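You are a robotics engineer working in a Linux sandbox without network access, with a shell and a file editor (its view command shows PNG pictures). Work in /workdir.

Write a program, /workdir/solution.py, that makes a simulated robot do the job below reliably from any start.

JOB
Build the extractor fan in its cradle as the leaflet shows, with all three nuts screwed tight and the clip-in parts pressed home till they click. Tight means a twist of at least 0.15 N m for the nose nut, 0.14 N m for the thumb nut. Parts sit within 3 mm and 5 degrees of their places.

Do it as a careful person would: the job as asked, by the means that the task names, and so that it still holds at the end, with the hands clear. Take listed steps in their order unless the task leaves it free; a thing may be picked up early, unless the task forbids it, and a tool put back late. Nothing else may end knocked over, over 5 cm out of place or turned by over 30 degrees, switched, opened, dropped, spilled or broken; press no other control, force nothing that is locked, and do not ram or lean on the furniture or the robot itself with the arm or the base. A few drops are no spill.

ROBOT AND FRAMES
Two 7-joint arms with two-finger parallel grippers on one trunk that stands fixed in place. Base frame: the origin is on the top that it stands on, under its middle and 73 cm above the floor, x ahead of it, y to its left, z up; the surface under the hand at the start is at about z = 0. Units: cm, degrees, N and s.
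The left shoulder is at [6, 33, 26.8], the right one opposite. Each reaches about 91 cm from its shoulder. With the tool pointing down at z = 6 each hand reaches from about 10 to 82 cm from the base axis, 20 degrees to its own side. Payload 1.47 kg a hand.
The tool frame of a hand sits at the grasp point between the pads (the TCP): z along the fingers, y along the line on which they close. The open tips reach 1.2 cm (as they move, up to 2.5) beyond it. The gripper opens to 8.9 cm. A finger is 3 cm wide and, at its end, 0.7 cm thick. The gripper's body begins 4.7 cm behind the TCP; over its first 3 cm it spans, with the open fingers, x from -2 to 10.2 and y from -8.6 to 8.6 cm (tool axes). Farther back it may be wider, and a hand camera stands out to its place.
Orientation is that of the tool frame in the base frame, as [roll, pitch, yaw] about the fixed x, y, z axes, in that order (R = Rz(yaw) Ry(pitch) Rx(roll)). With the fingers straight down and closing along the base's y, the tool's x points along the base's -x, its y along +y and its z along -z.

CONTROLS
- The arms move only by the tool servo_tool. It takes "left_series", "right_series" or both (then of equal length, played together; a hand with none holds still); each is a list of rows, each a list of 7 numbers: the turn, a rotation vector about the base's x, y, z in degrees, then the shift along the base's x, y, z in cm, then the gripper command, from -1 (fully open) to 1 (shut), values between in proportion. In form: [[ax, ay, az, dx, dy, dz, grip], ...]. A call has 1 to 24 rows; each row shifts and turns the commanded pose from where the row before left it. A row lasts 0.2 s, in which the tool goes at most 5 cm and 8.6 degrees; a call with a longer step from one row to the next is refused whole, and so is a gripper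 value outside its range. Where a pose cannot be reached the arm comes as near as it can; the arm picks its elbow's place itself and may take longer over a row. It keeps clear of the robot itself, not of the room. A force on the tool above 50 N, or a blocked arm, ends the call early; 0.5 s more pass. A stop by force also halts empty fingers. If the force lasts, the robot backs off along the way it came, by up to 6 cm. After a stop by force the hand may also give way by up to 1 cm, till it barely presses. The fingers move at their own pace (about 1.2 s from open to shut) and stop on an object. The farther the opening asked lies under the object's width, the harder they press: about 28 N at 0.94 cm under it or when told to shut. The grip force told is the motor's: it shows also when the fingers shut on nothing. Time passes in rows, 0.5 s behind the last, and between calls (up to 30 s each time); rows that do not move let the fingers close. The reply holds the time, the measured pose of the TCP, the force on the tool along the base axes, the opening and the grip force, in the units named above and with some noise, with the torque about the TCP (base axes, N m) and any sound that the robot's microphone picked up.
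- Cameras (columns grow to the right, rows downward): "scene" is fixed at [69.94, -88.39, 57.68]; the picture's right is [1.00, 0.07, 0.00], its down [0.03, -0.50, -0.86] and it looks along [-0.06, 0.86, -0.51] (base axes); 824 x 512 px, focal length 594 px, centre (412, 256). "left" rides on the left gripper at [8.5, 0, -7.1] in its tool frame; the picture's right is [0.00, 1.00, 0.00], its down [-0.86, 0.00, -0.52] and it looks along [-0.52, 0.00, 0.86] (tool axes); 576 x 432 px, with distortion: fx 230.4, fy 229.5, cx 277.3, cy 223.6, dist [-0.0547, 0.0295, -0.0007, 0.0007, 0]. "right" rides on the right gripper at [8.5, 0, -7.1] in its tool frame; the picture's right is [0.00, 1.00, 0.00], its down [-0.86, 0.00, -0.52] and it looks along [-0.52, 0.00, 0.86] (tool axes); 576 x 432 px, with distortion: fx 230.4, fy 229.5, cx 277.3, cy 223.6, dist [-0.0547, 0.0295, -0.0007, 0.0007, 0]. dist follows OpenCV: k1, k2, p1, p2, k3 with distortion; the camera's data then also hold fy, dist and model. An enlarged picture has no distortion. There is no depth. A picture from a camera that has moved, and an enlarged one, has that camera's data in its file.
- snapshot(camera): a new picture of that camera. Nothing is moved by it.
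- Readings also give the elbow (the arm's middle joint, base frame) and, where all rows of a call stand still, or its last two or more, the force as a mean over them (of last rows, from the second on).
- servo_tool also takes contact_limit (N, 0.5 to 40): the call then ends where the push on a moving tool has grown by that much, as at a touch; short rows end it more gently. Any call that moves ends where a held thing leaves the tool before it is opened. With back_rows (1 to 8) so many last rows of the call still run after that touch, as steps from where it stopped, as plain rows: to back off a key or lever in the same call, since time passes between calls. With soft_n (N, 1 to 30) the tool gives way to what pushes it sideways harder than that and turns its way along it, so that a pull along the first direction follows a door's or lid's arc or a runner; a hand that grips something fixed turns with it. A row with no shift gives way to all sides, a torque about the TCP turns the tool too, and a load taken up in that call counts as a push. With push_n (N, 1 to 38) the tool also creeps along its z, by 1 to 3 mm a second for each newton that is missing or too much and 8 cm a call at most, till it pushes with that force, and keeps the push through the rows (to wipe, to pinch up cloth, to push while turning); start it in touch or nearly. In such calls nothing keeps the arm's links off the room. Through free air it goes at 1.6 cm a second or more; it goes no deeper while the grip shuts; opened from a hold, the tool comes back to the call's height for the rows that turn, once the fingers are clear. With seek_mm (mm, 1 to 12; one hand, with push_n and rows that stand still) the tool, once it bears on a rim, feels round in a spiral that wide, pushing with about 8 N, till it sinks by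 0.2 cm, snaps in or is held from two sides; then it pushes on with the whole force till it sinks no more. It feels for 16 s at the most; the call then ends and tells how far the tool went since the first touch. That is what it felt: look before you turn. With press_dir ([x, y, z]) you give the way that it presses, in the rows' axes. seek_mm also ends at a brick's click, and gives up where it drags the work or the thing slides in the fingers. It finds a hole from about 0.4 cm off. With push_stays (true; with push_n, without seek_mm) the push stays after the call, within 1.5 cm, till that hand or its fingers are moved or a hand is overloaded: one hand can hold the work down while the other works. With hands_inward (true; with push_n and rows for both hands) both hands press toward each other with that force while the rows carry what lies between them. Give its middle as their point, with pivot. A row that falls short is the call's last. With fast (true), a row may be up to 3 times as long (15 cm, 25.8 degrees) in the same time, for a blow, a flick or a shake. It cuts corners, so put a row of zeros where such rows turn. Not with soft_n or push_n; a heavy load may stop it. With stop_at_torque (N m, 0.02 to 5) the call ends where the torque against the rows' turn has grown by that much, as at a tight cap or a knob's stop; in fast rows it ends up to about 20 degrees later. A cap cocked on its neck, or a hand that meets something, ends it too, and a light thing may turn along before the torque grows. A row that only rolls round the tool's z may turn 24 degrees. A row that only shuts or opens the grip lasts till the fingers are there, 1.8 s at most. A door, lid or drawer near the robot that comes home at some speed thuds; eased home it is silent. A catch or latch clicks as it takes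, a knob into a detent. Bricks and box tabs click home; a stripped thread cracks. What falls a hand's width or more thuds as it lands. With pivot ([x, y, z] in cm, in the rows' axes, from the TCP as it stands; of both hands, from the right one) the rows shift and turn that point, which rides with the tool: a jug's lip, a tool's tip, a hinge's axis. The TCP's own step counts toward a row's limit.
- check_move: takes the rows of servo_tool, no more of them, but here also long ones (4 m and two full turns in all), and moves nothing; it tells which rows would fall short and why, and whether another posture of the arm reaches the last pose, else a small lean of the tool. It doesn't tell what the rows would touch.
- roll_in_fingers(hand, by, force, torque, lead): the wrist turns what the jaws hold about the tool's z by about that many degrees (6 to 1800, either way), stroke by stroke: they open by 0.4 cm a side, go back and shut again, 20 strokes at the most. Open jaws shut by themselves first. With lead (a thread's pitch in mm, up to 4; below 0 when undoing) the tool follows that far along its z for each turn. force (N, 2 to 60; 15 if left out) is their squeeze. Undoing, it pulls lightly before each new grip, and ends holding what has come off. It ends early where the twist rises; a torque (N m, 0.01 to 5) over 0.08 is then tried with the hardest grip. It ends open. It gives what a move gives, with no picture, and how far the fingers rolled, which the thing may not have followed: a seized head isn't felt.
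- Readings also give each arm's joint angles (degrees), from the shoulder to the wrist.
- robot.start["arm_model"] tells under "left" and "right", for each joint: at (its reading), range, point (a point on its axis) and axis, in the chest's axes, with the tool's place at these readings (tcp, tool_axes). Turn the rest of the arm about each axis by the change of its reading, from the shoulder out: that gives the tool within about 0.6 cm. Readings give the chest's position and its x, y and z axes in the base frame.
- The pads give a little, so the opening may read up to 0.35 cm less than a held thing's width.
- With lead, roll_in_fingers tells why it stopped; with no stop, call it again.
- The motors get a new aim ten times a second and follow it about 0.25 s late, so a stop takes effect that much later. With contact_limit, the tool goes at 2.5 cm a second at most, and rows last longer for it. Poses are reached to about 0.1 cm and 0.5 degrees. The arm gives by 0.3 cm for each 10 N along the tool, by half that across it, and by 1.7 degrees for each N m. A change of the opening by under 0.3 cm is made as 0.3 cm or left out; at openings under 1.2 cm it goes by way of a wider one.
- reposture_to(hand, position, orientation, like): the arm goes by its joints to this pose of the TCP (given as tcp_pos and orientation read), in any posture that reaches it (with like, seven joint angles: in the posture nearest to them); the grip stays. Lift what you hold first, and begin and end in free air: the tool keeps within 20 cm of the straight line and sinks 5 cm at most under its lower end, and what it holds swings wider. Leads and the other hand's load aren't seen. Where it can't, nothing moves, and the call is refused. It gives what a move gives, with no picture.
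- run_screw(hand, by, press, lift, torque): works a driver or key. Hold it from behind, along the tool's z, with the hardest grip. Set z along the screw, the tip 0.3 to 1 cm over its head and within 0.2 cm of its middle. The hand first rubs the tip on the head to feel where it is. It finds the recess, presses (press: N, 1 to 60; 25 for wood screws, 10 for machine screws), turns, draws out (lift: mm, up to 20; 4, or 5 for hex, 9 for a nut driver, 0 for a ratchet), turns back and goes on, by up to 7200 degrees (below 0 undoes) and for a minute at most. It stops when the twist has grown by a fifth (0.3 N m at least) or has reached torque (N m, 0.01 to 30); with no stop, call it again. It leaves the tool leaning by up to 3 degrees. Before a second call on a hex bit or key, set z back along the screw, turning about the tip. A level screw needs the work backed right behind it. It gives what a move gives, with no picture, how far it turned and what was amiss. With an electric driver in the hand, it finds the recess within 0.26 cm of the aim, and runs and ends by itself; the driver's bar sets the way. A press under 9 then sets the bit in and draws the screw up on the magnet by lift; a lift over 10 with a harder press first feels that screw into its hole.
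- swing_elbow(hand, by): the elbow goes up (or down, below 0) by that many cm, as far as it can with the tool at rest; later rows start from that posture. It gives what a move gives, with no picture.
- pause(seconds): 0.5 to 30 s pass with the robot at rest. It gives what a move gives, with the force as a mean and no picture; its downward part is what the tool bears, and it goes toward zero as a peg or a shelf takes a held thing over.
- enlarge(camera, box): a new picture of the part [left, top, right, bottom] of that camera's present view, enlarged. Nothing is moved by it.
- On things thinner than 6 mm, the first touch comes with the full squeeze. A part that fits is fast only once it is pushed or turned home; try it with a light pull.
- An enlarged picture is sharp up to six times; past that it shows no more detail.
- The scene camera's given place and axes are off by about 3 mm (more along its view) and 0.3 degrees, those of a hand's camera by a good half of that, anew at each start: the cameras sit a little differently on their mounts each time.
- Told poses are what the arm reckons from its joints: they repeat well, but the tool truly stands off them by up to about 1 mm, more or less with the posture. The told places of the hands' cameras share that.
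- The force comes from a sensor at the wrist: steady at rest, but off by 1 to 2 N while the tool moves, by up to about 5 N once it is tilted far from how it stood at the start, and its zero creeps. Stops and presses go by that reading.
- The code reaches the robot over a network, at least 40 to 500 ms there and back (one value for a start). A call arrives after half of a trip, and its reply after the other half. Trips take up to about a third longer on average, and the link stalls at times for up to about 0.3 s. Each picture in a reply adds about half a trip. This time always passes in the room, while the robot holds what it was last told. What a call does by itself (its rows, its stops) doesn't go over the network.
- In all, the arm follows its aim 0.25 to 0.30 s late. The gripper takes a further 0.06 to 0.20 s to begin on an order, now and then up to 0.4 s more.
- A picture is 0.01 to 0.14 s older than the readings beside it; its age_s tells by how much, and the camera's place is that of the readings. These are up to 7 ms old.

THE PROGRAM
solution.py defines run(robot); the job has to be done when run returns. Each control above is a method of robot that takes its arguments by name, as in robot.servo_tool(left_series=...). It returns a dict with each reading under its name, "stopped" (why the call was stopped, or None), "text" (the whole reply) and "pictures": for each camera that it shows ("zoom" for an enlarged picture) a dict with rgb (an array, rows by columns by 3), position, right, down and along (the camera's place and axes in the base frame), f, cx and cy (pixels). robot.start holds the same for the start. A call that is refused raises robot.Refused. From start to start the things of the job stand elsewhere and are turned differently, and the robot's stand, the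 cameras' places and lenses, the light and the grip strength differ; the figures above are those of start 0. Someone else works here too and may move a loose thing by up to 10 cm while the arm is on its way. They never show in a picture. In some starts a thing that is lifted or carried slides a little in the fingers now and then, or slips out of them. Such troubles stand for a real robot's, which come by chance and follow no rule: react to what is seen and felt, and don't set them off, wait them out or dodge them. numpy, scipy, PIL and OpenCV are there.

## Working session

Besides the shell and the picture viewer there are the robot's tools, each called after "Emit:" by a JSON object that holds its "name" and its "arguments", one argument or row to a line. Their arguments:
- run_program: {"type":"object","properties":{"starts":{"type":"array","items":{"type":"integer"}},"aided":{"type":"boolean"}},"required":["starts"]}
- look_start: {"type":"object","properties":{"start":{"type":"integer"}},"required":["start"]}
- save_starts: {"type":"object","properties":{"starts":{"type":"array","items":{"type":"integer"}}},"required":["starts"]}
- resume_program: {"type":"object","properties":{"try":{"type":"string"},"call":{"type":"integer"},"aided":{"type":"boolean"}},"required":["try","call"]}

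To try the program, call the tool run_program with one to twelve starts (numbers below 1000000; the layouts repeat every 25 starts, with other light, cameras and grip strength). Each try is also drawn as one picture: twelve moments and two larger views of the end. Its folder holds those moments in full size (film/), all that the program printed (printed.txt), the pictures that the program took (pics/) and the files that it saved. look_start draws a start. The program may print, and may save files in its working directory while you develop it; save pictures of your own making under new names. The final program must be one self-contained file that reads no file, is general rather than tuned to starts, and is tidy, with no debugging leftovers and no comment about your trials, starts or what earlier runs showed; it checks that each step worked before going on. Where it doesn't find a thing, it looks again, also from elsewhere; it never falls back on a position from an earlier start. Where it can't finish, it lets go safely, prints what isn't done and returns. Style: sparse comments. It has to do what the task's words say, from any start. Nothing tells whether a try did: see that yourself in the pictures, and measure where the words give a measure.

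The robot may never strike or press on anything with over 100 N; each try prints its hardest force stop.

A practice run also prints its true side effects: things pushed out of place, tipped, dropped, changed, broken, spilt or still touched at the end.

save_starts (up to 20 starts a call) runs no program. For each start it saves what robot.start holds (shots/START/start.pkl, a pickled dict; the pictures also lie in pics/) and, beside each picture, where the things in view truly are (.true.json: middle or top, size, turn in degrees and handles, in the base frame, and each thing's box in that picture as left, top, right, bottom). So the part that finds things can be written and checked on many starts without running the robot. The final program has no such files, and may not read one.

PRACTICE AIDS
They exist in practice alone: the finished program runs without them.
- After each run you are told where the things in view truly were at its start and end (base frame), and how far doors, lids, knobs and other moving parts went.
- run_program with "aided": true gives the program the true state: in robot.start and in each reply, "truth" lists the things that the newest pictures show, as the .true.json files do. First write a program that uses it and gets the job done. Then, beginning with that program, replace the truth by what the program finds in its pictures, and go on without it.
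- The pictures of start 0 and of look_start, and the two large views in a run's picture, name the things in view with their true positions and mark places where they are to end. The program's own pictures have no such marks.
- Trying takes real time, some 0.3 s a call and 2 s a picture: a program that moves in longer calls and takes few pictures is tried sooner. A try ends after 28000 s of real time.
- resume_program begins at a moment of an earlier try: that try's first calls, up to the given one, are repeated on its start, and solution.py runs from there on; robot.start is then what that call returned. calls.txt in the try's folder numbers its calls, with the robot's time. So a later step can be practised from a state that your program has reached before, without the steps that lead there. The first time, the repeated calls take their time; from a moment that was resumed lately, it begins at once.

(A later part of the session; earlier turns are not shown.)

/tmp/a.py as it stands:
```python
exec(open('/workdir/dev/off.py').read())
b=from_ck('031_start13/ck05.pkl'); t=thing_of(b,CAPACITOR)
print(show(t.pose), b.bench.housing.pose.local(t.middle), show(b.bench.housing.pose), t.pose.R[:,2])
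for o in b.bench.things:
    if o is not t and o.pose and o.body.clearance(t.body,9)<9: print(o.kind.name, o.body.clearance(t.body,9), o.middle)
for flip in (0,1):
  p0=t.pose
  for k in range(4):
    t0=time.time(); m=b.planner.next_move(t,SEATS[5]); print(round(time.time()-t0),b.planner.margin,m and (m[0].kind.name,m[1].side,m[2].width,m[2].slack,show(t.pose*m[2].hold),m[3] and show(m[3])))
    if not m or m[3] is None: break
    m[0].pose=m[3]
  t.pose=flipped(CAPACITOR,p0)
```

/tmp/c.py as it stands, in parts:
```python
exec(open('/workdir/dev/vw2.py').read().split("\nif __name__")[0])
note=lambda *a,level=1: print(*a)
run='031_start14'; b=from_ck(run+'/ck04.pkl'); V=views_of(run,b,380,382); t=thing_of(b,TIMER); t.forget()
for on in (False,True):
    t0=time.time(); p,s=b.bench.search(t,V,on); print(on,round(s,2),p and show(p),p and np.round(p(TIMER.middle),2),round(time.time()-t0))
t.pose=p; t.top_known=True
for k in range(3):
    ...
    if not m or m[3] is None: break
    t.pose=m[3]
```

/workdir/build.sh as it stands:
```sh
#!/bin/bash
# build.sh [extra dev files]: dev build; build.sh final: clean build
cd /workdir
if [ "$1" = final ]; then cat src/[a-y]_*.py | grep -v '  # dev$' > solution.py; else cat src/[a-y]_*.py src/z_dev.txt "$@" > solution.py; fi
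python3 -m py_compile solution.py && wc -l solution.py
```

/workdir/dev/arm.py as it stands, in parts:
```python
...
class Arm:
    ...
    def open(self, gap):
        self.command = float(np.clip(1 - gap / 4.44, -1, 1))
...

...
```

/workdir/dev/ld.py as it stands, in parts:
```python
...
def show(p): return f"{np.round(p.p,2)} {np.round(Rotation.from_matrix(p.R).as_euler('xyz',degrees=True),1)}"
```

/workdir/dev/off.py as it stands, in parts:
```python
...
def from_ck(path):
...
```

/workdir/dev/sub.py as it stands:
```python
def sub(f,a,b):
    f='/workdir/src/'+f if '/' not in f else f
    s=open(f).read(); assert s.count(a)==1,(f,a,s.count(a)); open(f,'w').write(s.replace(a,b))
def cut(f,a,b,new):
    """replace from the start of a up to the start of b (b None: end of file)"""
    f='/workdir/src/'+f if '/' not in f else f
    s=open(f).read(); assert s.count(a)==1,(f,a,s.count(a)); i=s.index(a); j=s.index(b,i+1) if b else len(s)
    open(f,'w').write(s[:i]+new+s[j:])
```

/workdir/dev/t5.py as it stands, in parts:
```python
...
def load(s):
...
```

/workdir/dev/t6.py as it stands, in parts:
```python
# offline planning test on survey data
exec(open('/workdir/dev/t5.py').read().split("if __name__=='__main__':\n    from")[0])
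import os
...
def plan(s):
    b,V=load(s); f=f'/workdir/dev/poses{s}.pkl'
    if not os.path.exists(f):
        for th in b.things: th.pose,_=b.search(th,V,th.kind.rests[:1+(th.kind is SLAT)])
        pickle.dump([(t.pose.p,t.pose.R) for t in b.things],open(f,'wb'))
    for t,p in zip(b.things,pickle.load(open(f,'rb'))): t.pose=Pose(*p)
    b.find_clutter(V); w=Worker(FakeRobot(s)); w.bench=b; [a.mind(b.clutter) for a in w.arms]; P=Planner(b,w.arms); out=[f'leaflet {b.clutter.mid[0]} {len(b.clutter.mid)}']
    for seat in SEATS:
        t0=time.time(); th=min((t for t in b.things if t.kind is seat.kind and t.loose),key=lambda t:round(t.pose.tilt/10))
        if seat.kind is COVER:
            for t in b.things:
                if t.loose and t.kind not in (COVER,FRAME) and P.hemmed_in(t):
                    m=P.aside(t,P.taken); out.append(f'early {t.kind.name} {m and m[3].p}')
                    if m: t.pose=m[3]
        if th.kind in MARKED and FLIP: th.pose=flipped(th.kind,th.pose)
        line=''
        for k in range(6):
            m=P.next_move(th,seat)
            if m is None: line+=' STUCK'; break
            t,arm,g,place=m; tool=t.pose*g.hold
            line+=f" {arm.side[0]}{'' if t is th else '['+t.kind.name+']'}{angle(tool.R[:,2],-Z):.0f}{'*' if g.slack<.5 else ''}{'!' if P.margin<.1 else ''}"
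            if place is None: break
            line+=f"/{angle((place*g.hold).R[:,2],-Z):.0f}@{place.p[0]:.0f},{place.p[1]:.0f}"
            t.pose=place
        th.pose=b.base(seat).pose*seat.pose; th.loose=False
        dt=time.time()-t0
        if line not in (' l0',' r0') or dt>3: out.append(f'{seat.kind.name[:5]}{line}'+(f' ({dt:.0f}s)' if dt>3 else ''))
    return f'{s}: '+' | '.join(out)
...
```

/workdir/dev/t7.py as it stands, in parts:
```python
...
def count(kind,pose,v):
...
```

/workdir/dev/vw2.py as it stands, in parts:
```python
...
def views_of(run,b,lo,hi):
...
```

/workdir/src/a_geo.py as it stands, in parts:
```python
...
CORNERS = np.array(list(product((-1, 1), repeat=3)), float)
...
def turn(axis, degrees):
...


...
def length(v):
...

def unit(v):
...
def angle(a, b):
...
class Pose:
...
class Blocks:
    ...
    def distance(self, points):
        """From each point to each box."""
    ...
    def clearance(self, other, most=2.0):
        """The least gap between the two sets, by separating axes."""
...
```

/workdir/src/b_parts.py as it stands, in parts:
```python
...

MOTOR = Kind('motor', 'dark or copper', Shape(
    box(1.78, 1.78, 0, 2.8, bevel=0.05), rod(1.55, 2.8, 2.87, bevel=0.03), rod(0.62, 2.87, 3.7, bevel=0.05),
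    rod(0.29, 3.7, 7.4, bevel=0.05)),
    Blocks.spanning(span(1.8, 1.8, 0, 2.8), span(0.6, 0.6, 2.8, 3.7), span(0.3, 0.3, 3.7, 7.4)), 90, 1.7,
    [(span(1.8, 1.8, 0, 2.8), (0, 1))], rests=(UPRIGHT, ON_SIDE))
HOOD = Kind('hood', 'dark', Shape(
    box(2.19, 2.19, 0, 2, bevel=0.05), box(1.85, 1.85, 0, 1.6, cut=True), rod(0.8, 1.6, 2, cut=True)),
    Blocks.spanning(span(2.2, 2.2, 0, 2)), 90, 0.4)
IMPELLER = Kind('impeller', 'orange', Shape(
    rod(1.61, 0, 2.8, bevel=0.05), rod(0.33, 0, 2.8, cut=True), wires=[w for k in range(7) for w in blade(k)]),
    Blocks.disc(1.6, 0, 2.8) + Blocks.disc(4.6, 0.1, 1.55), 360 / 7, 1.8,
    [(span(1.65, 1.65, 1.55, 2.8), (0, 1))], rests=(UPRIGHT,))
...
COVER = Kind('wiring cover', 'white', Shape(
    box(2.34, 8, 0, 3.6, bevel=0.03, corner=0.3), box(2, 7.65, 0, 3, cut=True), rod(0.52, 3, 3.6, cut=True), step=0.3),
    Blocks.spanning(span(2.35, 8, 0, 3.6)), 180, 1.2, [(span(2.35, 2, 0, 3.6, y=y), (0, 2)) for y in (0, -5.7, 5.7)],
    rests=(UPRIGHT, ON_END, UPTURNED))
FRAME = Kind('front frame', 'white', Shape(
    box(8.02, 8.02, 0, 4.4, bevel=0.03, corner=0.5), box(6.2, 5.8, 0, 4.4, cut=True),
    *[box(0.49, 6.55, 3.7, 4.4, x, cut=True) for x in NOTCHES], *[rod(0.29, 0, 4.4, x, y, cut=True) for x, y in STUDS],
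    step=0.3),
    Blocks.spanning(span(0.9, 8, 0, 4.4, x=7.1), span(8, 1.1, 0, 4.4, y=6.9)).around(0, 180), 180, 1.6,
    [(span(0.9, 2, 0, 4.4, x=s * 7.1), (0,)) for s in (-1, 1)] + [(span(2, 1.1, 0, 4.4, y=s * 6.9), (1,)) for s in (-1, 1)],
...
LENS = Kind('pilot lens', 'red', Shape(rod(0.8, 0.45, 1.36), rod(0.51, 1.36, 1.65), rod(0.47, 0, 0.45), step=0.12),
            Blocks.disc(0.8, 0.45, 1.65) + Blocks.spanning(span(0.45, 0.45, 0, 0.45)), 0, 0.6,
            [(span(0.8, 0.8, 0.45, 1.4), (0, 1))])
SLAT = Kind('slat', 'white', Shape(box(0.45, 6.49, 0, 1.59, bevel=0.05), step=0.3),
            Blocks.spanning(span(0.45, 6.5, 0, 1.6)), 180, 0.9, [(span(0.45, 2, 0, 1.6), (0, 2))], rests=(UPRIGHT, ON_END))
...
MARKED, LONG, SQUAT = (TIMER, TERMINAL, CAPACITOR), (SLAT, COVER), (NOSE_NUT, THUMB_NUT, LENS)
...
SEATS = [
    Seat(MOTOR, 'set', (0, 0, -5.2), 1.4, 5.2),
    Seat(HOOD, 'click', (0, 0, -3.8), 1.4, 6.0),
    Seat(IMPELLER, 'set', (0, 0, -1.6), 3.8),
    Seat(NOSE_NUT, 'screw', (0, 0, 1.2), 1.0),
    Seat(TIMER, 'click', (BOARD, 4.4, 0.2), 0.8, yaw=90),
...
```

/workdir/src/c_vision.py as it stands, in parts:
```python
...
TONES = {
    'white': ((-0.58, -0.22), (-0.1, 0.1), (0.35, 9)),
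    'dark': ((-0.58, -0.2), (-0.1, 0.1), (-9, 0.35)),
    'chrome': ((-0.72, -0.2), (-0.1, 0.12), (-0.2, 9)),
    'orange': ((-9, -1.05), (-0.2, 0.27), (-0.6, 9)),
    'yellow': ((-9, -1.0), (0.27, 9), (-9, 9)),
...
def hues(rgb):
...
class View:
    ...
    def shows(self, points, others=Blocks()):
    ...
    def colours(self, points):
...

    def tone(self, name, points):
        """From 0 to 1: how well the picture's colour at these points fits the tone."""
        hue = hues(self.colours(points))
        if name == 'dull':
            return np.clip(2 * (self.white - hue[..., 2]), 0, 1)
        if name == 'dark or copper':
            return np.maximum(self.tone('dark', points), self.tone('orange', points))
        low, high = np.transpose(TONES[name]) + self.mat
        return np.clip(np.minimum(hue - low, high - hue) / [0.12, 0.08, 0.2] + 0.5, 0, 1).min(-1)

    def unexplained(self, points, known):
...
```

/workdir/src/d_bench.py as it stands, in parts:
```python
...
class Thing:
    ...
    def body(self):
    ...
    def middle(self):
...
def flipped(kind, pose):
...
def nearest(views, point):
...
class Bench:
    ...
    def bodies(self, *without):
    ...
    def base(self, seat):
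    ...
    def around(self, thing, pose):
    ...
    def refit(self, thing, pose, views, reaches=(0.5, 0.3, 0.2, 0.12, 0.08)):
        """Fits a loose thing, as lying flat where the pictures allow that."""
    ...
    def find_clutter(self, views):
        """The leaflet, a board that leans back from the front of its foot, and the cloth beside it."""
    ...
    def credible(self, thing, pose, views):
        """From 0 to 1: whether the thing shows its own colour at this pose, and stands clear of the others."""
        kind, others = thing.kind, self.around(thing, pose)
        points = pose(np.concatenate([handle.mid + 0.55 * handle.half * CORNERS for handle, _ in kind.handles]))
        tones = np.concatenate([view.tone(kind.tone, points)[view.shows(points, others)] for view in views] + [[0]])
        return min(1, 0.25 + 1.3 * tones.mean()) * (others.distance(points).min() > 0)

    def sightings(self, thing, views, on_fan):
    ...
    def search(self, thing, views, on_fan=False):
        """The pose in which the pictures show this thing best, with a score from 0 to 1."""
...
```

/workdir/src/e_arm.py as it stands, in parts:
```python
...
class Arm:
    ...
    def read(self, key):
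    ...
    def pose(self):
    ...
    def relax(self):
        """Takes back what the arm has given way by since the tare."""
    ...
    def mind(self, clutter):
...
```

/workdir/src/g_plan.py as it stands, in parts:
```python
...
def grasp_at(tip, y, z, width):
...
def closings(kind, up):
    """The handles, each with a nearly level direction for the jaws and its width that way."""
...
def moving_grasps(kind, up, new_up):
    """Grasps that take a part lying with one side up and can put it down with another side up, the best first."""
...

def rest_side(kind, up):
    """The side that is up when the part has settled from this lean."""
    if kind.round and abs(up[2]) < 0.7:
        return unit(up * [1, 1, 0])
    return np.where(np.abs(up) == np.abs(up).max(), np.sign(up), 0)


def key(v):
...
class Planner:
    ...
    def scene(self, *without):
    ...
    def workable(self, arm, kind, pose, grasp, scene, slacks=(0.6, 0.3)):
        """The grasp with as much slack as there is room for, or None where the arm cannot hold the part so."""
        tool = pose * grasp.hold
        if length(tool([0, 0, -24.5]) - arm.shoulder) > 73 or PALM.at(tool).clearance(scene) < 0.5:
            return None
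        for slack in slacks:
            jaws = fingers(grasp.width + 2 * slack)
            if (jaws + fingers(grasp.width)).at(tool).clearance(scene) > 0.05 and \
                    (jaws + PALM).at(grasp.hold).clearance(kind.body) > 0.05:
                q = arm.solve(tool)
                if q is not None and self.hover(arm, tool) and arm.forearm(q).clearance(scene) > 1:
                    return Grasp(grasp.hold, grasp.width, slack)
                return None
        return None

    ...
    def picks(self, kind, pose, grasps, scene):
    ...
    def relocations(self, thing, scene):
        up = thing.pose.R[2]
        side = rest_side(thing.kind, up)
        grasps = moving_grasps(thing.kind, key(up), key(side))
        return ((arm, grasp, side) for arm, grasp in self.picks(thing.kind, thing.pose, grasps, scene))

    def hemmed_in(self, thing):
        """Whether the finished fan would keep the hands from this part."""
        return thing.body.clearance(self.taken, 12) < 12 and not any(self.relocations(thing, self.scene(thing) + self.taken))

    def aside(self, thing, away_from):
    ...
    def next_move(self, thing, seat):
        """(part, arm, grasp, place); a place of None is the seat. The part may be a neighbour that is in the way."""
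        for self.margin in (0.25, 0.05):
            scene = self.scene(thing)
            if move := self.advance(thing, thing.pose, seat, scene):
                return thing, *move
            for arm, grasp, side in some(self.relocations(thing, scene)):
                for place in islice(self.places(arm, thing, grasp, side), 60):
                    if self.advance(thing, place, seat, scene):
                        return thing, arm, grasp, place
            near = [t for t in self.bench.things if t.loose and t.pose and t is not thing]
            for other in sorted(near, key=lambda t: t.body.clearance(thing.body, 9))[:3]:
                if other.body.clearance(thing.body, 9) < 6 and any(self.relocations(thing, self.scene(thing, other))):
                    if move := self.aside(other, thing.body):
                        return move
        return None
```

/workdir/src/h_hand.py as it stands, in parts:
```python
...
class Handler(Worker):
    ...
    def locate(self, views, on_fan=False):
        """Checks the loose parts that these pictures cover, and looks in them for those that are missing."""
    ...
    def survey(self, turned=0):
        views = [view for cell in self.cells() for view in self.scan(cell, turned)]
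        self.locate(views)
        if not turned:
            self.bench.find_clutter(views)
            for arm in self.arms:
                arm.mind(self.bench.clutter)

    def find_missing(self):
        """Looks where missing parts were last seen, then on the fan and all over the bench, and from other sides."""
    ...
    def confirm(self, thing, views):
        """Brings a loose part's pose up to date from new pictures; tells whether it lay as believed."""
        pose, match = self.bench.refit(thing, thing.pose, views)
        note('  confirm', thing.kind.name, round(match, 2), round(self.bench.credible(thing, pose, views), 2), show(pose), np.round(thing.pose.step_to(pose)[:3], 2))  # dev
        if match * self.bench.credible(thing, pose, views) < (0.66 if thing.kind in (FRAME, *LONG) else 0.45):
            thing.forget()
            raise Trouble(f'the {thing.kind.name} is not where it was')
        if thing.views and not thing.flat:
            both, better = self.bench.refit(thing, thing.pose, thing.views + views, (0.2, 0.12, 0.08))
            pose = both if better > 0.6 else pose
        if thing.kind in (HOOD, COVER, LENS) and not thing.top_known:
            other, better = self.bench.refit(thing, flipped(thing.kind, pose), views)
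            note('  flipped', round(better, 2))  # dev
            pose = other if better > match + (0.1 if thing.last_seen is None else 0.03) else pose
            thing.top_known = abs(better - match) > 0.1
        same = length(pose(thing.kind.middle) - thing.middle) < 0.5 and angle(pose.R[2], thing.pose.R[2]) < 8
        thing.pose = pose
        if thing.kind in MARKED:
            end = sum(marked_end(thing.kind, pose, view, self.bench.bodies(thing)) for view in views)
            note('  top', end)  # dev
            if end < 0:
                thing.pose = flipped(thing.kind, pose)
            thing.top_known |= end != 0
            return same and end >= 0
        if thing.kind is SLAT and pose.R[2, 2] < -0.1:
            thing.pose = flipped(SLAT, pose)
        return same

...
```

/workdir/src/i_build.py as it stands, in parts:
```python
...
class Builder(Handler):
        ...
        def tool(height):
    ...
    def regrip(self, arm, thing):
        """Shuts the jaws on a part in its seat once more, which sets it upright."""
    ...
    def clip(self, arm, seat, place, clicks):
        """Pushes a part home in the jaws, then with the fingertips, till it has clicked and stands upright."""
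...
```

View /workdir/runs/031_start13/pics/000_scene.png

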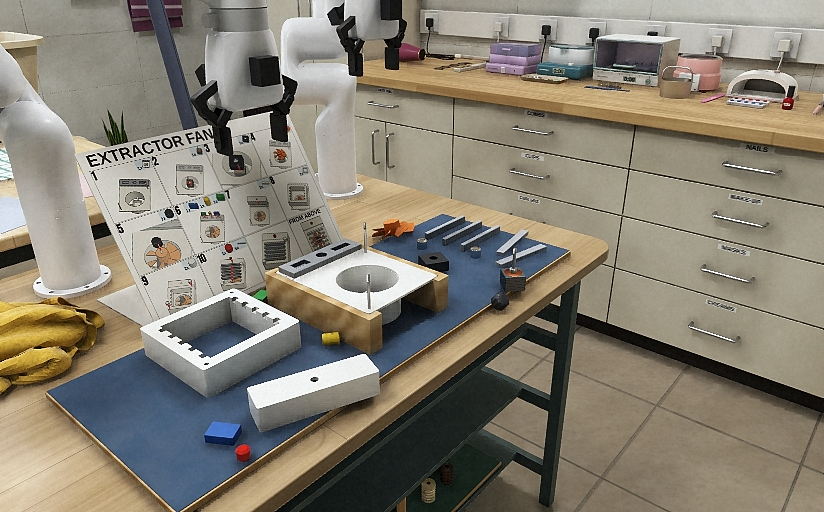

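```bash
cd /workdir && python3 - <<'E'
exec(open('/workdir/dev/sub.py').read())
f='src/g_plan.py'
sub(f,'''def rest_side(kind, up):''','''def skew_grasps(kind, up):
    """Grasps across a small part's corners. The jaws turn it square as they shut."""
    corners, grasps = kind.body.corners - kind.middle, []
    for tilt, shift, yaw in product((0, 15, -15), (0, 0.6, -0.6), range(0, 360, 15)):
        y = turn(up, yaw) @ unit(np.cross(up, X + Y + Z))
        z = turn(y, tilt) @ -up
        tip = kind.middle + ((corners @ up).min() + 0.3 + abs(tilt) / 36) * up + shift * np.cross(y, z)
        grasps.append(grasp_at(tip, y, z, np.ptp(corners @ y)))
    return grasps if kind in (MOTOR, HOOD, *MARKED) else []


def rest_side(kind, up):''')
cut(f,"        grasps = moving_grasps(thing.kind, key(up), key(side))\n","    def hemmed_in",'''        for grasps in (moving_grasps(thing.kind, key(up), key(side)), skew_grasps(thing.kind, up)):
            yield from ((arm, grasp, side) for arm, grasp in self.picks(thing.kind, thing.pose, grasps, scene))

''')
cut(f,"            near = [t for t in self.bench.things if t.loose and t.pose and t is not thing]","        return None\n",'''            gaps = {t: t.body.clearance(thing.body, 6) for t in self.bench.things if t.loose and t.pose and t is not thing}
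            near = sorted((t for t in gaps if gaps[t] < 6), key=gaps.get)
            for group in [[t] for t in near[:3]] + [near]:
                if any(self.relocations(thing, self.scene(thing, *group))):
                    for other in group:
                        if move := self.aside(other, thing.body):
                            return move
''')
f='src/d_bench.py'
sub(f,'''        return min(1, 0.25 + 1.3 * tones.mean()) * (others.distance(points).min() > 0)
''','''        solid = self.bodies(thing, *[t for t in self.things if t.kind is IMPELLER])
        return min(1, 0.25 + 1.3 * tones.mean()) * (solid.distance(points).min() > 0)
''')
E
./build.sh && python3 /tmp/a.py; python3 /tmp/c.py
```

```text
1864 solution.py
[ 57.13 -19.27   2.09] [ 90.    0.1 139.4] [  2.75 -10.8   -5.  ] [55.23 -7.52  7.09] [ 0.   0.  -0.2] [0.65 0.76 0.  ]
front frame 2.8793307019780157 [ 47.31 -29.5    3.43]
wiring cover 8.36056701434195 [ 66.56 -29.01   2.96]
impeller 4.638391520476352 [55.22 -7.57  6.4 ]
hood 7.07534897958921 [55.29 -7.5   4.28]
motor 7.409256411328253 [55.26 -7.57  3.51]
3 0.25 ('front frame', 'right', np.float64(1.8000000000000007), 0.6, '[ 64.78 -21.26   2.1 ] [-90.4 -89.9 139.8]', '[ 46.13 -40.49   1.19] [ 0.   0.  -0.1]')
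1 0.25 ('capacitor', 'right', np.float64(3.0416150873120587), 0.6, '[ 58.04 -19.53   4.1 ] [180.  -15.   94.5]', '[49.23  8.69  2.09] [  90.     0.1 -130.6]')
0 0.25 ('capacitor', 'right', np.float64(1.7999999999999998), 0.6, '[47.06 10.55  4.39] [179.9  35.  139.4]', '[55.29 10.48  1.19] [ 0.   0.  79.4]')
0 0.25 ('capacitor', 'left', np.float64(1.8), 0.6, '[55.29 10.48  4.71] [180.    0.   79.4]', None)
1 0.25 ('capacitor', 'right', np.float64(3.0409348406428025), 0.6, '[ 58.04 -19.53   4.1 ] [180.  -15.   94.4]', '[ 59.41 -24.75   2.09] [  90.    -0.1 -100.6]')
0 0.25 ('capacitor', 'left', np.float64(1.7999999999999998), 0.6, '[ 56.6  -24.23   4.39] [-179.9   35.   169.5]', '[51.27  5.5   1.19] [  0.    0.  -40.5]')
0 0.25 ('capacitor', 'left', np.float64(1.7999999999999996), 0.6, '[51.27  5.5   4.71] [180.    0.  -20.5]', None)
    timer module 0.65 0.0 [ 54.66 -24.73   1.79] [  90.    -0.  -169.9]
    timer module 0.89 0.0 [ 49.16 -21.7    1.19] [60.6  0.3 -0. ]
    timer module 0.9 0.0 [ 45.43 -23.9    2.38] [117.8  -1.3 179.8]
    timer module 0.86 0.0 [ 42.93 -16.07   1.2 ] [ -3.6  -0.3 179.2]
    timer module 0.81 0.0 [42.41  0.73  1.2 ] [ 0.  -0.  20.1]
    timer module 0.7 0.0 [ 54.35 -22.95   1.2 ] [-0.   0.   9.1]
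    timer module 0.86 0.0 [40.8  -0.08  3.  ] [ 176.8   90.  -161.1]
    timer module 0.69 0.0 [ 53.6  -22.76   3.  ] [ 175.3   90.  -175.3]
    timer module 0.76 0.0 [ 43.54 -16.06   3.  ] [  28.5   87.8 -152.3]
False 0.0 [ 54.66 -24.73   1.79] [  90.    -0.  -169.9] [ 54.44 -23.5    1.79] 4
    timer module 0.48 0.34 [55.03 -9.95  8.03] [100.3  21.4  29.6]
    timer module 0.0 0.0 [ 63.11 -15.73   7.8 ] [90.  0.  0.]
    timer module 0.0 0.0 [62.86  3.02  7.8 ] [90.  0.  0.]
    timer module 0.71 0.62 [ 54.22 -11.74   6.73] [-7.3 18.7 71.5]
    timer module 0.67 0.52 [ 55.55 -10.32   7.04] [-12.7 -22.5  81.4]
    timer module 0.0 0.0 [62.86  2.52  7.2 ] [0. 0. 0.]
    timer module 0.6 0.29 [ 55.96 -11.39   9.43] [105.9  65.9 -93.1]
    timer module 0.71 0.52 [ 53.63 -12.63   9.18] [-162.6   64.8  -90.1]
    timer module 0.0 0.0 [ 61.86 -18.23   9.  ] [-0. 90.  0.]
True 0.62 [ 54.22 -11.74   6.73] [-7.3 18.7 71.5] [ 54.19 -11.31   7.9 ] 8
('timer module', 'right', np.float64(1.2), 0.6, '[ 53.97 -11.02  10.3 ] [173.    5.   73.2]', '[48.26 11.48  1.2 ] [ 0.   0.  42.7]')
('timer module', 'left', np.float64(1.2), 0.6, '[48.26 11.48  4.71] [-180.     0.  -137.3]', None)<string>:783: RuntimeWarning: invalid value encountered in sqrt
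/tmp/c.py:5: UserWarning: Gimbal lock detected. Setting third angle to zero since it is not possible to uniquely determine all angles.
  t0=time.time(); p,s=b.bench.search(t,V,on); print(on,round(s,2),p and show(p),p and np.round(p(TIMER.middle),2),round(time.time()-t0))
```

```bash
cd /workdir && python3 - <<'E'
exec(open('/workdir/dev/sub.py').read())
f='src/g_plan.py'
cut(f,"    corners, grasps = kind.body.corners - kind.middle, []","def rest_side",'''    corners = kind.body.corners - kind.middle
    for tilt, shift, yaw in product((0, 15, -15), (0, 0.6, -0.6), range(0, 360, 15)):
        y = turn(up, yaw) @ unit(np.cross(up, X + Y + Z))
        z, width = turn(y, tilt) @ -up, np.ptp(corners @ y)
        tip = kind.middle + ((corners @ up).min() + 0.3 + abs(tilt) / 36) * up + shift * np.cross(y, z)
        if width < 6.5 and kind not in LONG + SQUAT:
            yield grasp_at(tip, y, z, width)


''')
sub(f,"skew_grasps(thing.kind, up)):","list(skew_grasps(thing.kind, up))):")
s=open('dev/t5.py').read().replace("b.search(th,V,th.kind.rests[:1+(th.kind is SLAT)])","b.search(th,V)"); open('dev/t5.py','w').write(s)
s=open('dev/t6.py').read().replace("b.search(th,V,th.kind.rests[:1+(th.kind is SLAT)])","b.search(th,V)"); open('dev/t6.py','w').write(s)
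E
./build.sh; cat dev/vw2.py; nproc; time python3 dev/t5.py 0 1 2 3 4 5 6 7 8 9 10 11 2>&1 | grep -v Warn
```

```text
1864 solution.py
src=open('/workdir/dev/vw.py').read().split("if __name__")[0]; exec(src)
def views_of(run,b,lo,hi):
    out=[]
    for f in sorted(glob.glob(f'/workdir/runs/{run}/pics/*_zoom.json'),key=lambda f:int(f.split('/')[-1].split('_')[0])):
        n=int(f.split('/')[-1].split('_')[0])
        if lo<=n<=hi:
            d=json.load(open(f)); side=d.get('camera') or d.get('name')
            arm=b.arms[0] if side=='left' else b.arms[1] if side=='right' else b.arms[int(d['position'][1]<0)]
            v=view_of(run,n,b,arm,4); v.n=n; out.append(v)
    return out
def share(kind,pose,v,others):
    P=pose(np.concatenate([h.mid[0]+0.55*h.half[0]*np.r_[CORNERS,[0*Z]] for h,_ in kind.handles]))
    s=v.shows(P,others)
    return round(float(v.tone(kind.tone,P)[s].mean()),2) if s.sum()>3 else None
if __name__=='__main__':
  print(open('/workdir/runs/031_start16/pics/'+sorted(os.listdir('/workdir/runs/031_start16/pics'))[10]).read()[:600])
  for run in ('031_start16','031_start17','031_start23','031_start15'):
    b=from_ck(run+'/ck00.pkl'); V=views_of(run,b,20,75)
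    print(run,len(V),[(t.kind.name.split()[-1],[share(t.kind,t.pose,v,b.bench.bodies(t)) for v in nearest(V,t.middle)]) for t in b.bench.things if t.kind is not SLAT or t is b.bench.things[2]])
  for run,lo,kind,P in (('031_start16',320,TIMER,[([41.47,-7.9,3.01],[87.4,70.8,178]),([41.36,-24.05,1.47],[80.3,-.6,-179.8]),([42.83,-16.87,1.99],[81.2,2.4,178.6]),([53.55,3.58,1.35],[97.9,-17.8,-179.8])]),('031_start17',290,TIMER,[([42.01,-.05,1.47],[90.8,8.4,91]),([53.47,-37.56,2.09],[114.3,-1.2,-178.6]),([62.66,-21.45,1.79],[90,0,0])])):
    b=from_ck(run+'/ck04.pkl'); V=views_of(run,b,lo,lo+120); t=thing_of(b,kind)
    for p,e in P:
        pose=rpy(p,e); print(run,p,[share(kind,pose,v,b.bench.bodies(t)) for v in V if v.shows(pose.p)][:12])
2
start 0 23.8s
   pilot lens score 0.69 err 0.08 tilt 0/0 at [66.3, -40.5, 2.0]
start 1 21.0s

start 2 37.4s

start 3 19.2s

start 4 25.1s
   motor score 0.59 err 0.09 tilt 0/0 at [49.8, 8.0, 4.9]
start 5 37.3s

start 6 36.4s

start 7 35.1s

start 8 20.5s

start 9 23.1s

start 10 19.7s

start 11 17.9s
   timer module score 0.80 err 0.09 tilt 108/69 at [69.9, -39.7, 1.5]
real	2m46.708s
user	5m12.877s
sys	0m0.800s
```

```bash
cd /workdir && cat > /tmp/d.py <<'E'
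exec(open('/workdir/dev/t5.py').read().split("if __name__=='__main__':\n    from")[0])
import collections
D=collections.defaultdict(list)
for s in range(12):
    b,V=load(s)
    for t,p in zip(b.things,pickle.load(open(f'/workdir/dev/poses{s}.pkl','rb'))): t.pose=Pose(*p)
    for t in b.things:
        n=nearest(V,t.middle)
        D[t.kind.name].append(min(b.credible(t,t.pose,[v]) for v in n))
for k,v in D.items(): print(k,np.round(sorted(v)[:12],2))
b,V=load(4)
for t,p in zip(b.things,pickle.load(open(f'/workdir/dev/poses4.pkl','rb'))): t.pose=Pose(*p)
t=next(t for t in b.things if t.kind is MOTOR)
for v in nearest(V,t.middle):
    P=t.pose(np.concatenate([h.mid+0.55*h.half*CORNERS for h,_ in MOTOR.handles]))
    print(b.refit(t,t.pose,[v])[1], v.shows(P,b.around(t,t.pose)), np.round(hues(v.colours(P))-v.mat,2).tolist(), v.mat)
E
python3 /tmp/d.py 2>&1 | grep -v Warn
```

```text
front frame [1 1 1 1 1 1 1 1 1 1 1 1]
wiring cover [1 1 1 1 1 1 1 1 1 1 1 1]
slat [0.54 0.59 0.72 0.81 0.88 0.9  0.9  0.92 0.95 0.97 1.   1.  ]
impeller [0.8  0.91 1.   1.   1.   1.   1.   1.   1.   1.   1.   1.  ]
hood [1 1 1 1 1 1 1 1 1 1 1 1]
nose nut [1 1 1 1 1 1 1 1 1 1 1 1]
motor [0.46 0.48 0.69 0.77 0.83 0.87 0.87 0.89 0.92 0.92 0.99 1.  ]
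thumb nut [0.77 0.84 0.98 0.99 1.   1.   1.   1.   1.   1.   1.   1.  ]
terminal block [1 1 1 1 1 1 1 1 1 1 1 1]
capacitor [1 1 1 1 1 1 1 1 1 1 1 1]
timer module [0.47 1.   1.   1.   1.   1.   1.   1.   1.   1.   1.   1.  ]
pilot lens [1 1 1 1 1 1 1 1 1 1 1 1]
0.8743037231549542 [ True  True  True  True  True  True  True  True] [[-1.7100000381469727, -0.0, 0.03999999910593033], [-1.8700000047683716, 0.03999999910593033, 0.05999999865889549], [-0.9200000166893005, 0.11999999731779099, 0.8999999761581421], [-0.47999998927116394, 0.029999999329447746, 1.090000033378601], [-0.38999998569488525, 0.019999999552965164, 0.5899999737739563], [-0.9100000262260437, -0.05999999865889549, 0.12999999523162842], [-0.38999998569488525, 0.009999999776482582, 0.6200000047683716], [-0.699999988079071, -0.029999999329447746, 0.5899999737739563]] [ 0.44 -0.01  4.47]
0.8681928920412915 [ True  True  True  True  True  True  True  True] [[-0.09000000357627869, -0.0, -1.0199999809265137], [-0.33000001311302185, -0.009999999776482582, 0.7900000214576721], [-0.18000000715255737, -0.09000000357627869, -0.9700000286102295], [-0.3499999940395355, -0.019999999552965164, 0.9300000071525574], [-1.7899999618530273, 0.009999999776482582, 0.15000000596046448], [-1.850000023841858, -0.009999999776482582, -0.12999999523162842], [-1.340000033378601, 0.09000000357627869, 1.0399999618530273], [-1.7799999713897705, 0.019999999552965164, 0.3700000047683716]] [ 0.4  -0.    4.09]
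0.8905169679876737 [ True  True  True  True  True  True  True  True] [[-0.009999999776482582, -0.03999999910593033, -0.9800000190734863], [-0.3799999952316284, 0.009999999776482582, 0.4699999988079071], [-0.44999998807907104, -0.009999999776482582, 0.3499999940395355], [-1.590000033378601, 0.05999999865889549, 0.5299999713897705], [-0.30000001192092896, -0.1599999964237213, -0.9300000071525574], [-0.8199999928474426, 0.019999999552965164, 0.8500000238418579], [-0.6499999761581421, -0.029999999329447746, 0.14000000059604645], [-0.46000000834465027, -0.009999999776482582, 0.4699999988079071]] [ 0.44 -0.    4.28]
```

```bash
cd /workdir && python3 - <<'E'
exec(open('/workdir/dev/sub.py').read())
sub('src/c_vision.py','''    def tone(self, name, points):
        """From 0 to 1: how well the picture's colour at these points fits the tone."""
        hue = hues(self.colours(points))
        if name == 'dull':
            return np.clip(2 * (self.white - hue[..., 2]), 0, 1)
        if name == 'dark or copper':
            return np.maximum(self.tone('dark', points), self.tone('orange', points))
        low, high = np.transpose(TONES[name]) + self.mat
        return np.clip(np.minimum(hue - low, high - hue) / [0.12, 0.08, 0.2] + 0.5, 0, 1).min(-1)
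''','''    def tone(self, names, points):
        """From 0 to 1: how well the picture's colour at these points fits one of the tones."""
        hue = hues(self.colours(points))
        if names == 'dull':
            return np.clip(2 * (self.white - hue[..., 2]), 0, 1)
        ranges = [np.transpose(TONES[name]) + self.mat for name in names.split()]
        depth = [(np.minimum(hue - low, high - hue) / [0.12, 0.08, 0.2]).min(-1) for low, high in ranges]
        return np.clip(np.max(depth, 0) + 0.5, 0, 1)
''')
sub('src/b_parts.py',"'dark or copper'","'dark orange'")
sub('src/d_bench.py','''        tones = np.concatenate([view.tone(kind.tone, points)[''','''        tone = kind.tone + ' chrome' * (kind in (MOTOR, FRAME, *LONG))
        tones = np.concatenate([view.tone(tone, points)[''')
sub('src/h_hand.py',"match * self.bench.credible(thing, pose, views) <","match * self.bench.credible(thing, pose, views) ** 0.5 <")
E
./build.sh; python3 /tmp/d.py 2>&1 | grep -v Warn | head -12
cat > /tmp/p.py <<'E'
exec(open('/workdir/dev/off.py').read())
import glob
def plan(path):
    b=from_ck(path); P=b.planner; B=b.bench; out=[]
    for seat in SEATS:
        t0=time.time(); ths=[t for t in B.things if t.kind is seat.kind and t.loose and t.pose]
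        if not ths: out.append('MISSING '+seat.kind.name); continue
        th=min(ths,key=lambda t:(t.pose.tilt//10,t.middle[0]*(-1 if seat.pose.p[0]>6 else 1)))
        if seat.kind is COVER:
            for t in B.things:
                if t.loose and t.pose and t.kind not in (COVER,FRAME) and P.hemmed_in(t):
                    m=P.aside(t,P.taken); out.append(f'early {t.kind.name} {m and np.round(m[3].p)}')
                    if m: t.pose=m[3]
        if th.kind in MARKED and FLIP: th.pose=flipped(th.kind,th.pose)
        line=''
        for k in range(6):
            m=P.next_move(th,seat)
            if m is None: line+=' STUCK'; break
            t,arm,g,place=m; tool=t.pose*g.hold
            line+=f" {arm.side[0]}{'' if t is th else '['+t.kind.name+']'}{angle(tool.R[:,2],-Z):.0f}{'*' if g.slack<.5 else ''}{'!' if P.margin<.1 else ''}{'' if any(abs(g.width-w)<.02 for _,_,w in closings(t.kind,t.pose.R[2])) else 'SKEW'}"
            if place is None: break
            t.pose=place
        th.pose=B.base(seat).pose*seat.pose; th.loose=False
        dt=time.time()-t0
        if line.count(' ')>(2 if th.kind in MARKED else 1) or dt>4 or any(c in line for c in '*![S'): out.append(f'{seat.kind.name[:5]}{line}'+(f' ({dt:.0f}s)' if dt>4 else ''))
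    return f'{path[4:11]}: '+' | '.join(out)
FLIP='-f' in sys.argv
if __name__=='__main__':
    from multiprocessing import Pool
    cv2.setNumThreads(1)
    with Pool(2) as p:
        for r in p.imap(plan,sorted(f[len('/workdir/runs/'):] for f in glob.glob('/workdir/runs/0[23][41]_start*/ck00.pkl'))): print(r,flush=True)
E
cp /tmp/p.py dev/t9.py; time python3 dev/t9.py 2>&1 | grep -v Warn
```

```text
1864 solution.py
front frame [1 1 1 1 1 1 1 1 1 1 1 1]
wiring cover [1 1 1 1 1 1 1 1 1 1 1 1]
slat [1 1 1 1 1 1 1 1 1 1 1 1]
impeller [0.8  0.91 1.   1.   1.   1.   1.   1.   1.   1.   1.   1.  ]
hood [1 1 1 1 1 1 1 1 1 1 1 1]
nose nut [1 1 1 1 1 1 1 1 1 1 1 1]
motor [0.83 0.85 0.93 0.95 0.97 0.98 1.   1.   1.   1.   1.   1.  ]
thumb nut [0.77 0.84 0.98 0.99 1.   1.   1.   1.   1.   1.   1.   1.  ]
terminal block [1 1 1 1 1 1 1 1 1 1 1 1]
capacitor [1 1 1 1 1 1 1 1 1 1 1 1]
timer module [0.47 1.   1.   1.   1.   1.   1.   1.   1.   1.   1.   1.  ]
pilot lens [1 1 1 1 1 1 1 1 1 1 1 1]
start25: timer r5 r55 l0 | capac r0 r35 r0 | termi l0 r35 l0 | thumb l0 r0 | slat l0* l0 | slat l35 r35 l0
start26: motor r5 l0 | impel r0 l0 | nose  l0 l0 | timer r0 r55 l0 | capac l0 r35 l0 | termi r0 r35 l0 | thumb l0 r0 | pilot r0 r0 | slat l0* | slat l35 l35 l0
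start27: motor l0 l0 | timer r0 r55 r0 | termi r10 r35 r0 | thumb l0 r0 | pilot STUCK (6s) | slat l6 l35 l35 l0
start28: timer r10 r55 r0 | capac r0 r35 r0 | termi r0 r35 r0 | thumb l5 r0 | slat l7 l0
start29: timer r0 r55 r0 | capac r55* r0
start30: motor l0 l0 | nose  l10 l0 | timer r[wiring cover]0 r0 r55 r0 (6s) | capac r0 r35 r0 | thumb l0 r0 | slat l7 l35 l35 l0
start31: motor r5 l0 | timer r0 r55 r0 | capac r0 r35 r0 | termi r5 r35 r0 | thumb l0 r0 | slat l7 l0
start32: impel r8 l0 | timer r0 r55 r0 | thumb l0 r0
start33: impel r13 l0 | timer r0 l55 l0 | capac r0 r35 r0 | termi r0 r35 r0 | thumb l0 r0 | pilot r15 r0
start34: motor l14 l0 | timer r15SKEW r55 r0 | capac r0 r35 r0 | thumb l0 r0 | slat l6 l0
start35: impel r11 l0 | timer r0 r55 l0 | capac r0 r35 r0 | termi r0 r35 l0
start36: motor l0 l0 | nose  l5 l0 | timer r16 r55 r0 | capac r0 r35 r0 | termi r0 r35 r0 | thumb l0 r0 | slat l35 l35 l0
start13: impel r13 l0 | nose  l0 l0 | timer r0 r55 r0 | capac r[front frame]0 r15SKEW r35 l0 (4s) | termi r0 r35 r0 | thumb l0 r0 | slat l35 l35 l0 | slat l35 r35 l0
start14: nose  r0 l0 | timer r0 r55 r0 | thumb l0 r0
start15: timer r17 r55 r0 | capac r0SKEW l35 l0 | termi r0 r35 r0 | thumb l0 r0
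start16: nose  l0 l0 | timer r0 r55 r0 | capac r0 r35 r0 | thumb l0 r0
start17: termi r0 r35 r0 | thumb l0 r0 | pilot STUCK (5s)
start18: motor l0 l35 l0 | nose  r8 l0 | timer r0 r55 r0 | thumb l0 r0 | slat l35 r35 l0
start19: impel r16 l0 | timer r13 r55 r0 | capac r0 r35 r0 | termi r0 r35 r0 | thumb l0 r0 | slat l0* | slat l35 l35 l0
start20: nose  l5 l0 | timer r5 r55* r0 | capac r0 r35 r0 | termi r5* l35 l0 | thumb l0 r0 | pilot r0 r10 r0 r0 | slat l0 l0 | slat l35 r35 l0
start21: nose  l0 l0 | timer r0 r55 r0 | capac r0 r35 r0 | termi r0* | thumb l0 r0 | pilot r0* | slat l10* l0 | slat l35 r35 r0
start22: motor l0 l0 | nose  r22 l0 | timer r[pilot lens]0 r0 r55 r0 (6s) | capac r0 r35 l0 | thumb l0 r0 | slat l0* | slat l35 l35 l0
start23: timer r0 r55 r0 | capac r0 r35 r0 | termi r0 r35 l0 | thumb l0 r0 | pilot r10 r0
start24: nose  l10 l0 | timer r0 r55 r0 | capac r0 r35 r0 | termi r0 r35 r0 | thumb l0 r0 | slat STUCK (10s)
real	0m56.347s
user	1m41.549s
sys	0m1.594s
```

```bash
cd /workdir && cat > /tmp/a.py <<'E'
exec(open('/workdir/dev/off.py').read())
for run,kind in (('024_start27',LENS),('031_start17',LENS),('031_start24',SLAT)):
    b=from_ck(run+'/ck00.pkl'); B=b.bench
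    print(run,'leaflet',B.clutter.mid[0],np.degrees(np.arctan2(B.clutter.axes[0][1,0],B.clutter.axes[0][1,1])),'mat',B.mat.pose.p)
    for t in B.things:
        if t.kind is kind:
            print('  ',t.pose and show(t.pose), t.pose and [(o.kind.name,round(o.body.clearance(t.body,9),1)) for o in B.things if o is not t and o.pose and o.body.clearance(t.body,9)<3])
E
python3 /tmp/a.py 2>&1 | grep -v Warn; grep -h "found pilot\|lens" runs/031_start17/log.txt runs/024_start27/log.txt | head -12; sed -n '/== step 12/,$p' runs/031_start24/log.txt | grep "^t="
```

```text
024_start27 leaflet [25.94 -1.75 13.26] 0.0 mat [53.3  -7.48  1.19]
   [24.64 -5.93 -0.01] [ 0.  -0.  -1.2] []
031_start17 leaflet [23.77 -2.66 13.26] -8.0 mat [53.28 -7.47  1.19]
   [22.93 -6.54 -0.01] [-0.  -0.  -0.1] []
031_start24 leaflet [22.87 -3.23 13.26] -12.0 mat [53.39 -7.48  1.19]
   [48.94 27.51  1.16] [-0.  -0.   0.1] [('slat', np.float64(-0.9))]
   [44.41 27.51  1.18] [-0.  -0.   0.1] []
   [62.41 27.48  1.27] [-0. -0.  0.] []
   [57.94 27.43  1.25] [-0.  -0.   0.1] [('hood', np.float64(2.7))]
   [48.94 27.48  1.22] [   0.   -0. -180.] [('slat', np.float64(-0.9))]
found pilot lens 0.8 [22.93 -6.54 -0.01] [-0.  -0.  -0.1]
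found pilot lens 0.72 [24.64 -5.93 -0.01] [ 0.  -0.  -1.2]
t=1189 slat left slack 0.6 lean 0 -> None
t=1240 slat left slack 0.3 lean 0 -> None
t=1278 slat left slack 0.6 lean 0 -> None
t=1308 slat left slack 0.6 lean 0 -> None
t=1345 slat left slack 0.6 lean 35 -> [47.61 26.51  7.68] [90.  -0.  91.2]
t=1372 slat left slack 0.6 lean 35 -> [48.4  16.52  1.19] [  0.    0.  -28.1]
t=1399 slat left slack 0.6 lean 0 -> None
```

```bash
cd /workdir && python3 - <<'E'
exec(open('/workdir/dev/sub.py').read())
sub('src/h_hand.py','''        self.locate(views)
        if not turned:
            self.bench.find_clutter(views)
            for arm in self.arms:
                arm.mind(self.bench.clutter)
''','''        if not turned:
            self.bench.find_clutter(views)
            for arm in self.arms:
                arm.mind(self.bench.clutter)
        self.locate(views)
''')
E
./build.sh; cat dev/vw.py | head -30; cat > dev/t10.py <<'E'
exec(open('/workdir/dev/vw2.py').read().split("\nif __name__")[0])
import warnings; warnings.simplefilter('ignore')
def one(run):
    b=from_ck(run+'/ck00.pkl'); B=b.bench
    N=sorted(int(f.split('/')[-1].split('_')[0]) for f in glob.glob(f'/workdir/runs/{run}/pics/*_zoom.json'))
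    V=views_of(run,b,N[8],N[19]); old=[t.pose for t in B.things]; c0=B.clutter; out=[]
    for t in B.things: t.pose=None
    B.find_clutter(V); out.append(f'{len(V)} leaflet moved {np.round(B.clutter.mid[0]-c0.mid[0],2)} {angle(B.clutter.axes[0][1],c0.axes[0][1]):.0f} cloth {len(B.clutter.mid)-2}/{len(c0.mid)-2}')
    for t in B.things:
        p,sc=B.search(t,V); t.pose=p if sc>.55 else None
        d=min([length(o(t.kind.middle)-p(t.kind.middle)) for o,u in zip(old,B.things) if o and u.kind is t.kind and p] or [99])
        if sc<.68 or d>.4: out.append(f'{t.kind.name} {sc:.2f} d={d:.1f} {p and show(p)}')
    pickle.dump([t.pose and (t.pose.p,t.pose.R) for t in B.things],open(f'/workdir/dev/sv_{run}.pkl','wb'))
    return run+' '+' | '.join(out)
if __name__=='__main__':
    from multiprocessing import Pool
    cv2.setNumThreads(1)
    with Pool(2) as p:
        for r in p.imap(one,sorted(f.split('/')[-2] for a in sys.argv[1:] for f in glob.glob(f'/workdir/runs/{a}*/ck00.pkl'))): print(r,flush=True)
E
time python3 dev/t10.py 031 024_start27 2>&1 | grep -v Warn
```

```text
1864 solution.py
exec(open('/workdir/dev/off.py').read())
import glob,re
def view_of(run,n,b,arm,gap):
    d=pic(run,n); v=View(d); tool=v.cam*arm.mount.inv(); tool=tool.shifted(arm.offset)
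    v.hand=(fingers(gap)+PALM[:1]).at(tool); v.cam=(v.cam*arm.skew).shifted(arm.offset); return v
def last_view(run,kfile):
    im=cv2.imread(glob.glob(f'/workdir/runs/{run}/{kfile}')[0])[::8,::8].astype(float); bestn=None
    for f in glob.glob(f'/workdir/runs/{run}/pics/*_zoom.png'):
        e=np.abs(cv2.imread(f)[::8,::8]-im).mean()
        if bestn is None or e<bestn[0]: bestn=(e,int(f.split('/')[-1].split('_')[0]))
    return bestn[1]
if __name__=='__main__':
  for run,n,k in (('031_start16',4,'k018_verify*'),('031_start17',4,'k016_verify*'),('031_start23',4,'k018_verify*'),('031_start24',4,'k021_verify*'),('031_start15',6,'k026_verify*'),('024_start26',4,'k*verify_module*'),('024_start33',4,'k*verify_module*'),('031_start18',6,'k*verify_block*'),('031_start22',16,'k063*'),('031_start22',16,'k064*'),('031_start22',16,'k065*')):
    b=from_ck(f'{run}/ck{n:02d}.pkl'); seat=SEATS[n]; t=thing_of(b,seat.kind); t.pose=b.bench.base(seat).pose*seat.pose
    v=view_of(run,last_view(run,k),b,b.arms[n!=16],1.8); out=[]
    for name,starts,prior in (('old',[t.pose],belief([0.05,0.05,0.4],[2,2,2])),('new',[t.pose.nudged(np.r_[0,0,0,np.radians(a)*t.pose.R[:,int(seat.kind in LONG)]]) for a in (0,-5,5)],belief([0.07,0.07,0.15],[6,6,3]))):
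        p,m=best(fit(t.kind.shape,s,[v],(0.3,0.2,0.12,0.08),prior,b.bench.bodies(t),anchor=t.pose) for s in starts); e=t.pose.step_to(p)
        out.append(f'{name} {m:.2f} {np.round(e[:3],2)} {np.round(np.degrees(e[3:]),1)}')
    print(run,t.kind.name,*out)
024_start27 12 leaflet moved [ 0.  0. -0.] 0 cloth 7/7 | pilot lens 0.67 d=41.3 [ 46.07 -41.19   1.23] [ 0. -0. -0.]
031_start13 12 leaflet moved [0. 0. 0.] 0 cloth 7/7
031_start14 12 leaflet moved [0. 0. 0.] 0 cloth 7/7
031_start15 12 leaflet moved [0. 0. 0.] 0 cloth 7/7 | capacitor 0.62 d=0.5 [ 53.29 -19.14   2.1 ] [ 90.   -0.  163.5]
031_start16 12 leaflet moved [0. 0. 0.] 0 cloth 6/6
031_start17 12 leaflet moved [0. 0. 0.] 0 cloth 7/7 | pilot lens 0.72 d=55.6 [ 67.38 -39.98   1.2 ] [ 0.   0.  -0.3]
031_start18 12 leaflet moved [0. 0. 0.] 0 cloth 7/7 | pilot lens 0.62 d=0.1 [ 45.08 -40.15   1.24] [ 0.  -0.   0.7]
031_start19 12 leaflet moved [0. 0. 0.] 0 cloth 7/7
031_start20 12 leaflet moved [0. 0. 0.] 0 cloth 7/7
031_start21 12 leaflet moved [0. 0. 0.] 0 cloth 7/7
031_start22 12 leaflet moved [0. 0. 0.] 0 cloth 7/7
031_start23 12 leaflet moved [0. 0. 0.] 0 cloth 7/7
031_start24 12 leaflet moved [0. 0. 0.] 0 cloth 7/7 | slat 0.87 d=2.7 [50.53 26.19  1.61] [-107.2   90.  -105.9] | thumb nut 0.63 d=0.0 [62.02 16.04  1.2 ] [ 0.  -0.   0.1]
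real	3m12.147s
user	5m54.028s
sys	0m1.112s
```

```bash
cd /workdir && cat dev/cfg.json
./build.sh; cat dev/lg.py
```

```text
{}
1864 solution.py
"""lg.py run-prefix [starts] : compact digest of logs"""
import sys,glob,re
pre=sys.argv[1]; only=[a for a in sys.argv[2:] if a.isdigit()]
for d in sorted(glob.glob(f'/workdir/runs/{pre}_start*'),key=lambda d:int(d.split('start')[-1])):
    n=d.split('start')[-1]
    if only and n not in only: continue
    print('#####',n); step=''; shown=''
    for l in open(d+'/log.txt'):
        l=l.rstrip()
        if l.startswith('=='): step=l; continue
        m=re.match(r'\s+(confirm|hold|base|verify|found)\D*?([\d.]+)',l)
        odd=('TROUBLE' in l or 'stopped' in l and 'torque asked' not in l and 'against the' not in l or 'sought' in l or 'pressed' in l or 'firmer' in l or 'hand-over' in l or 'refused' in l
             or 'heard' in l and 'snap' not in l or (l.startswith('found') and step))
        if m and float(m.group(2))<0.6: odd=True
        if l.startswith('found') and float(re.search(r' ([\d.]+) ',l+' ').group(1))<0.65: odd=True
        m=re.match(r'\s+lowered ([-\d.]+) of ([\d.]+)',l)
        if m and float(m.group(1))>float(m.group(2))-0.14: odd=True
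        m=re.match(r'\s+hold ([\d.]+).*slid ([\d.]+) \[(.*?)\] \[(.*?)\]',l)
        if m and float(m.group(2))>float(m.group(1))+0.08 and max(abs(float(v)) for v in m.group(3).split())>0.25: odd=True
        if odd:
            if step!=shown: print(step); shown=step
            print(l[:230])
    print('last:',step)
```

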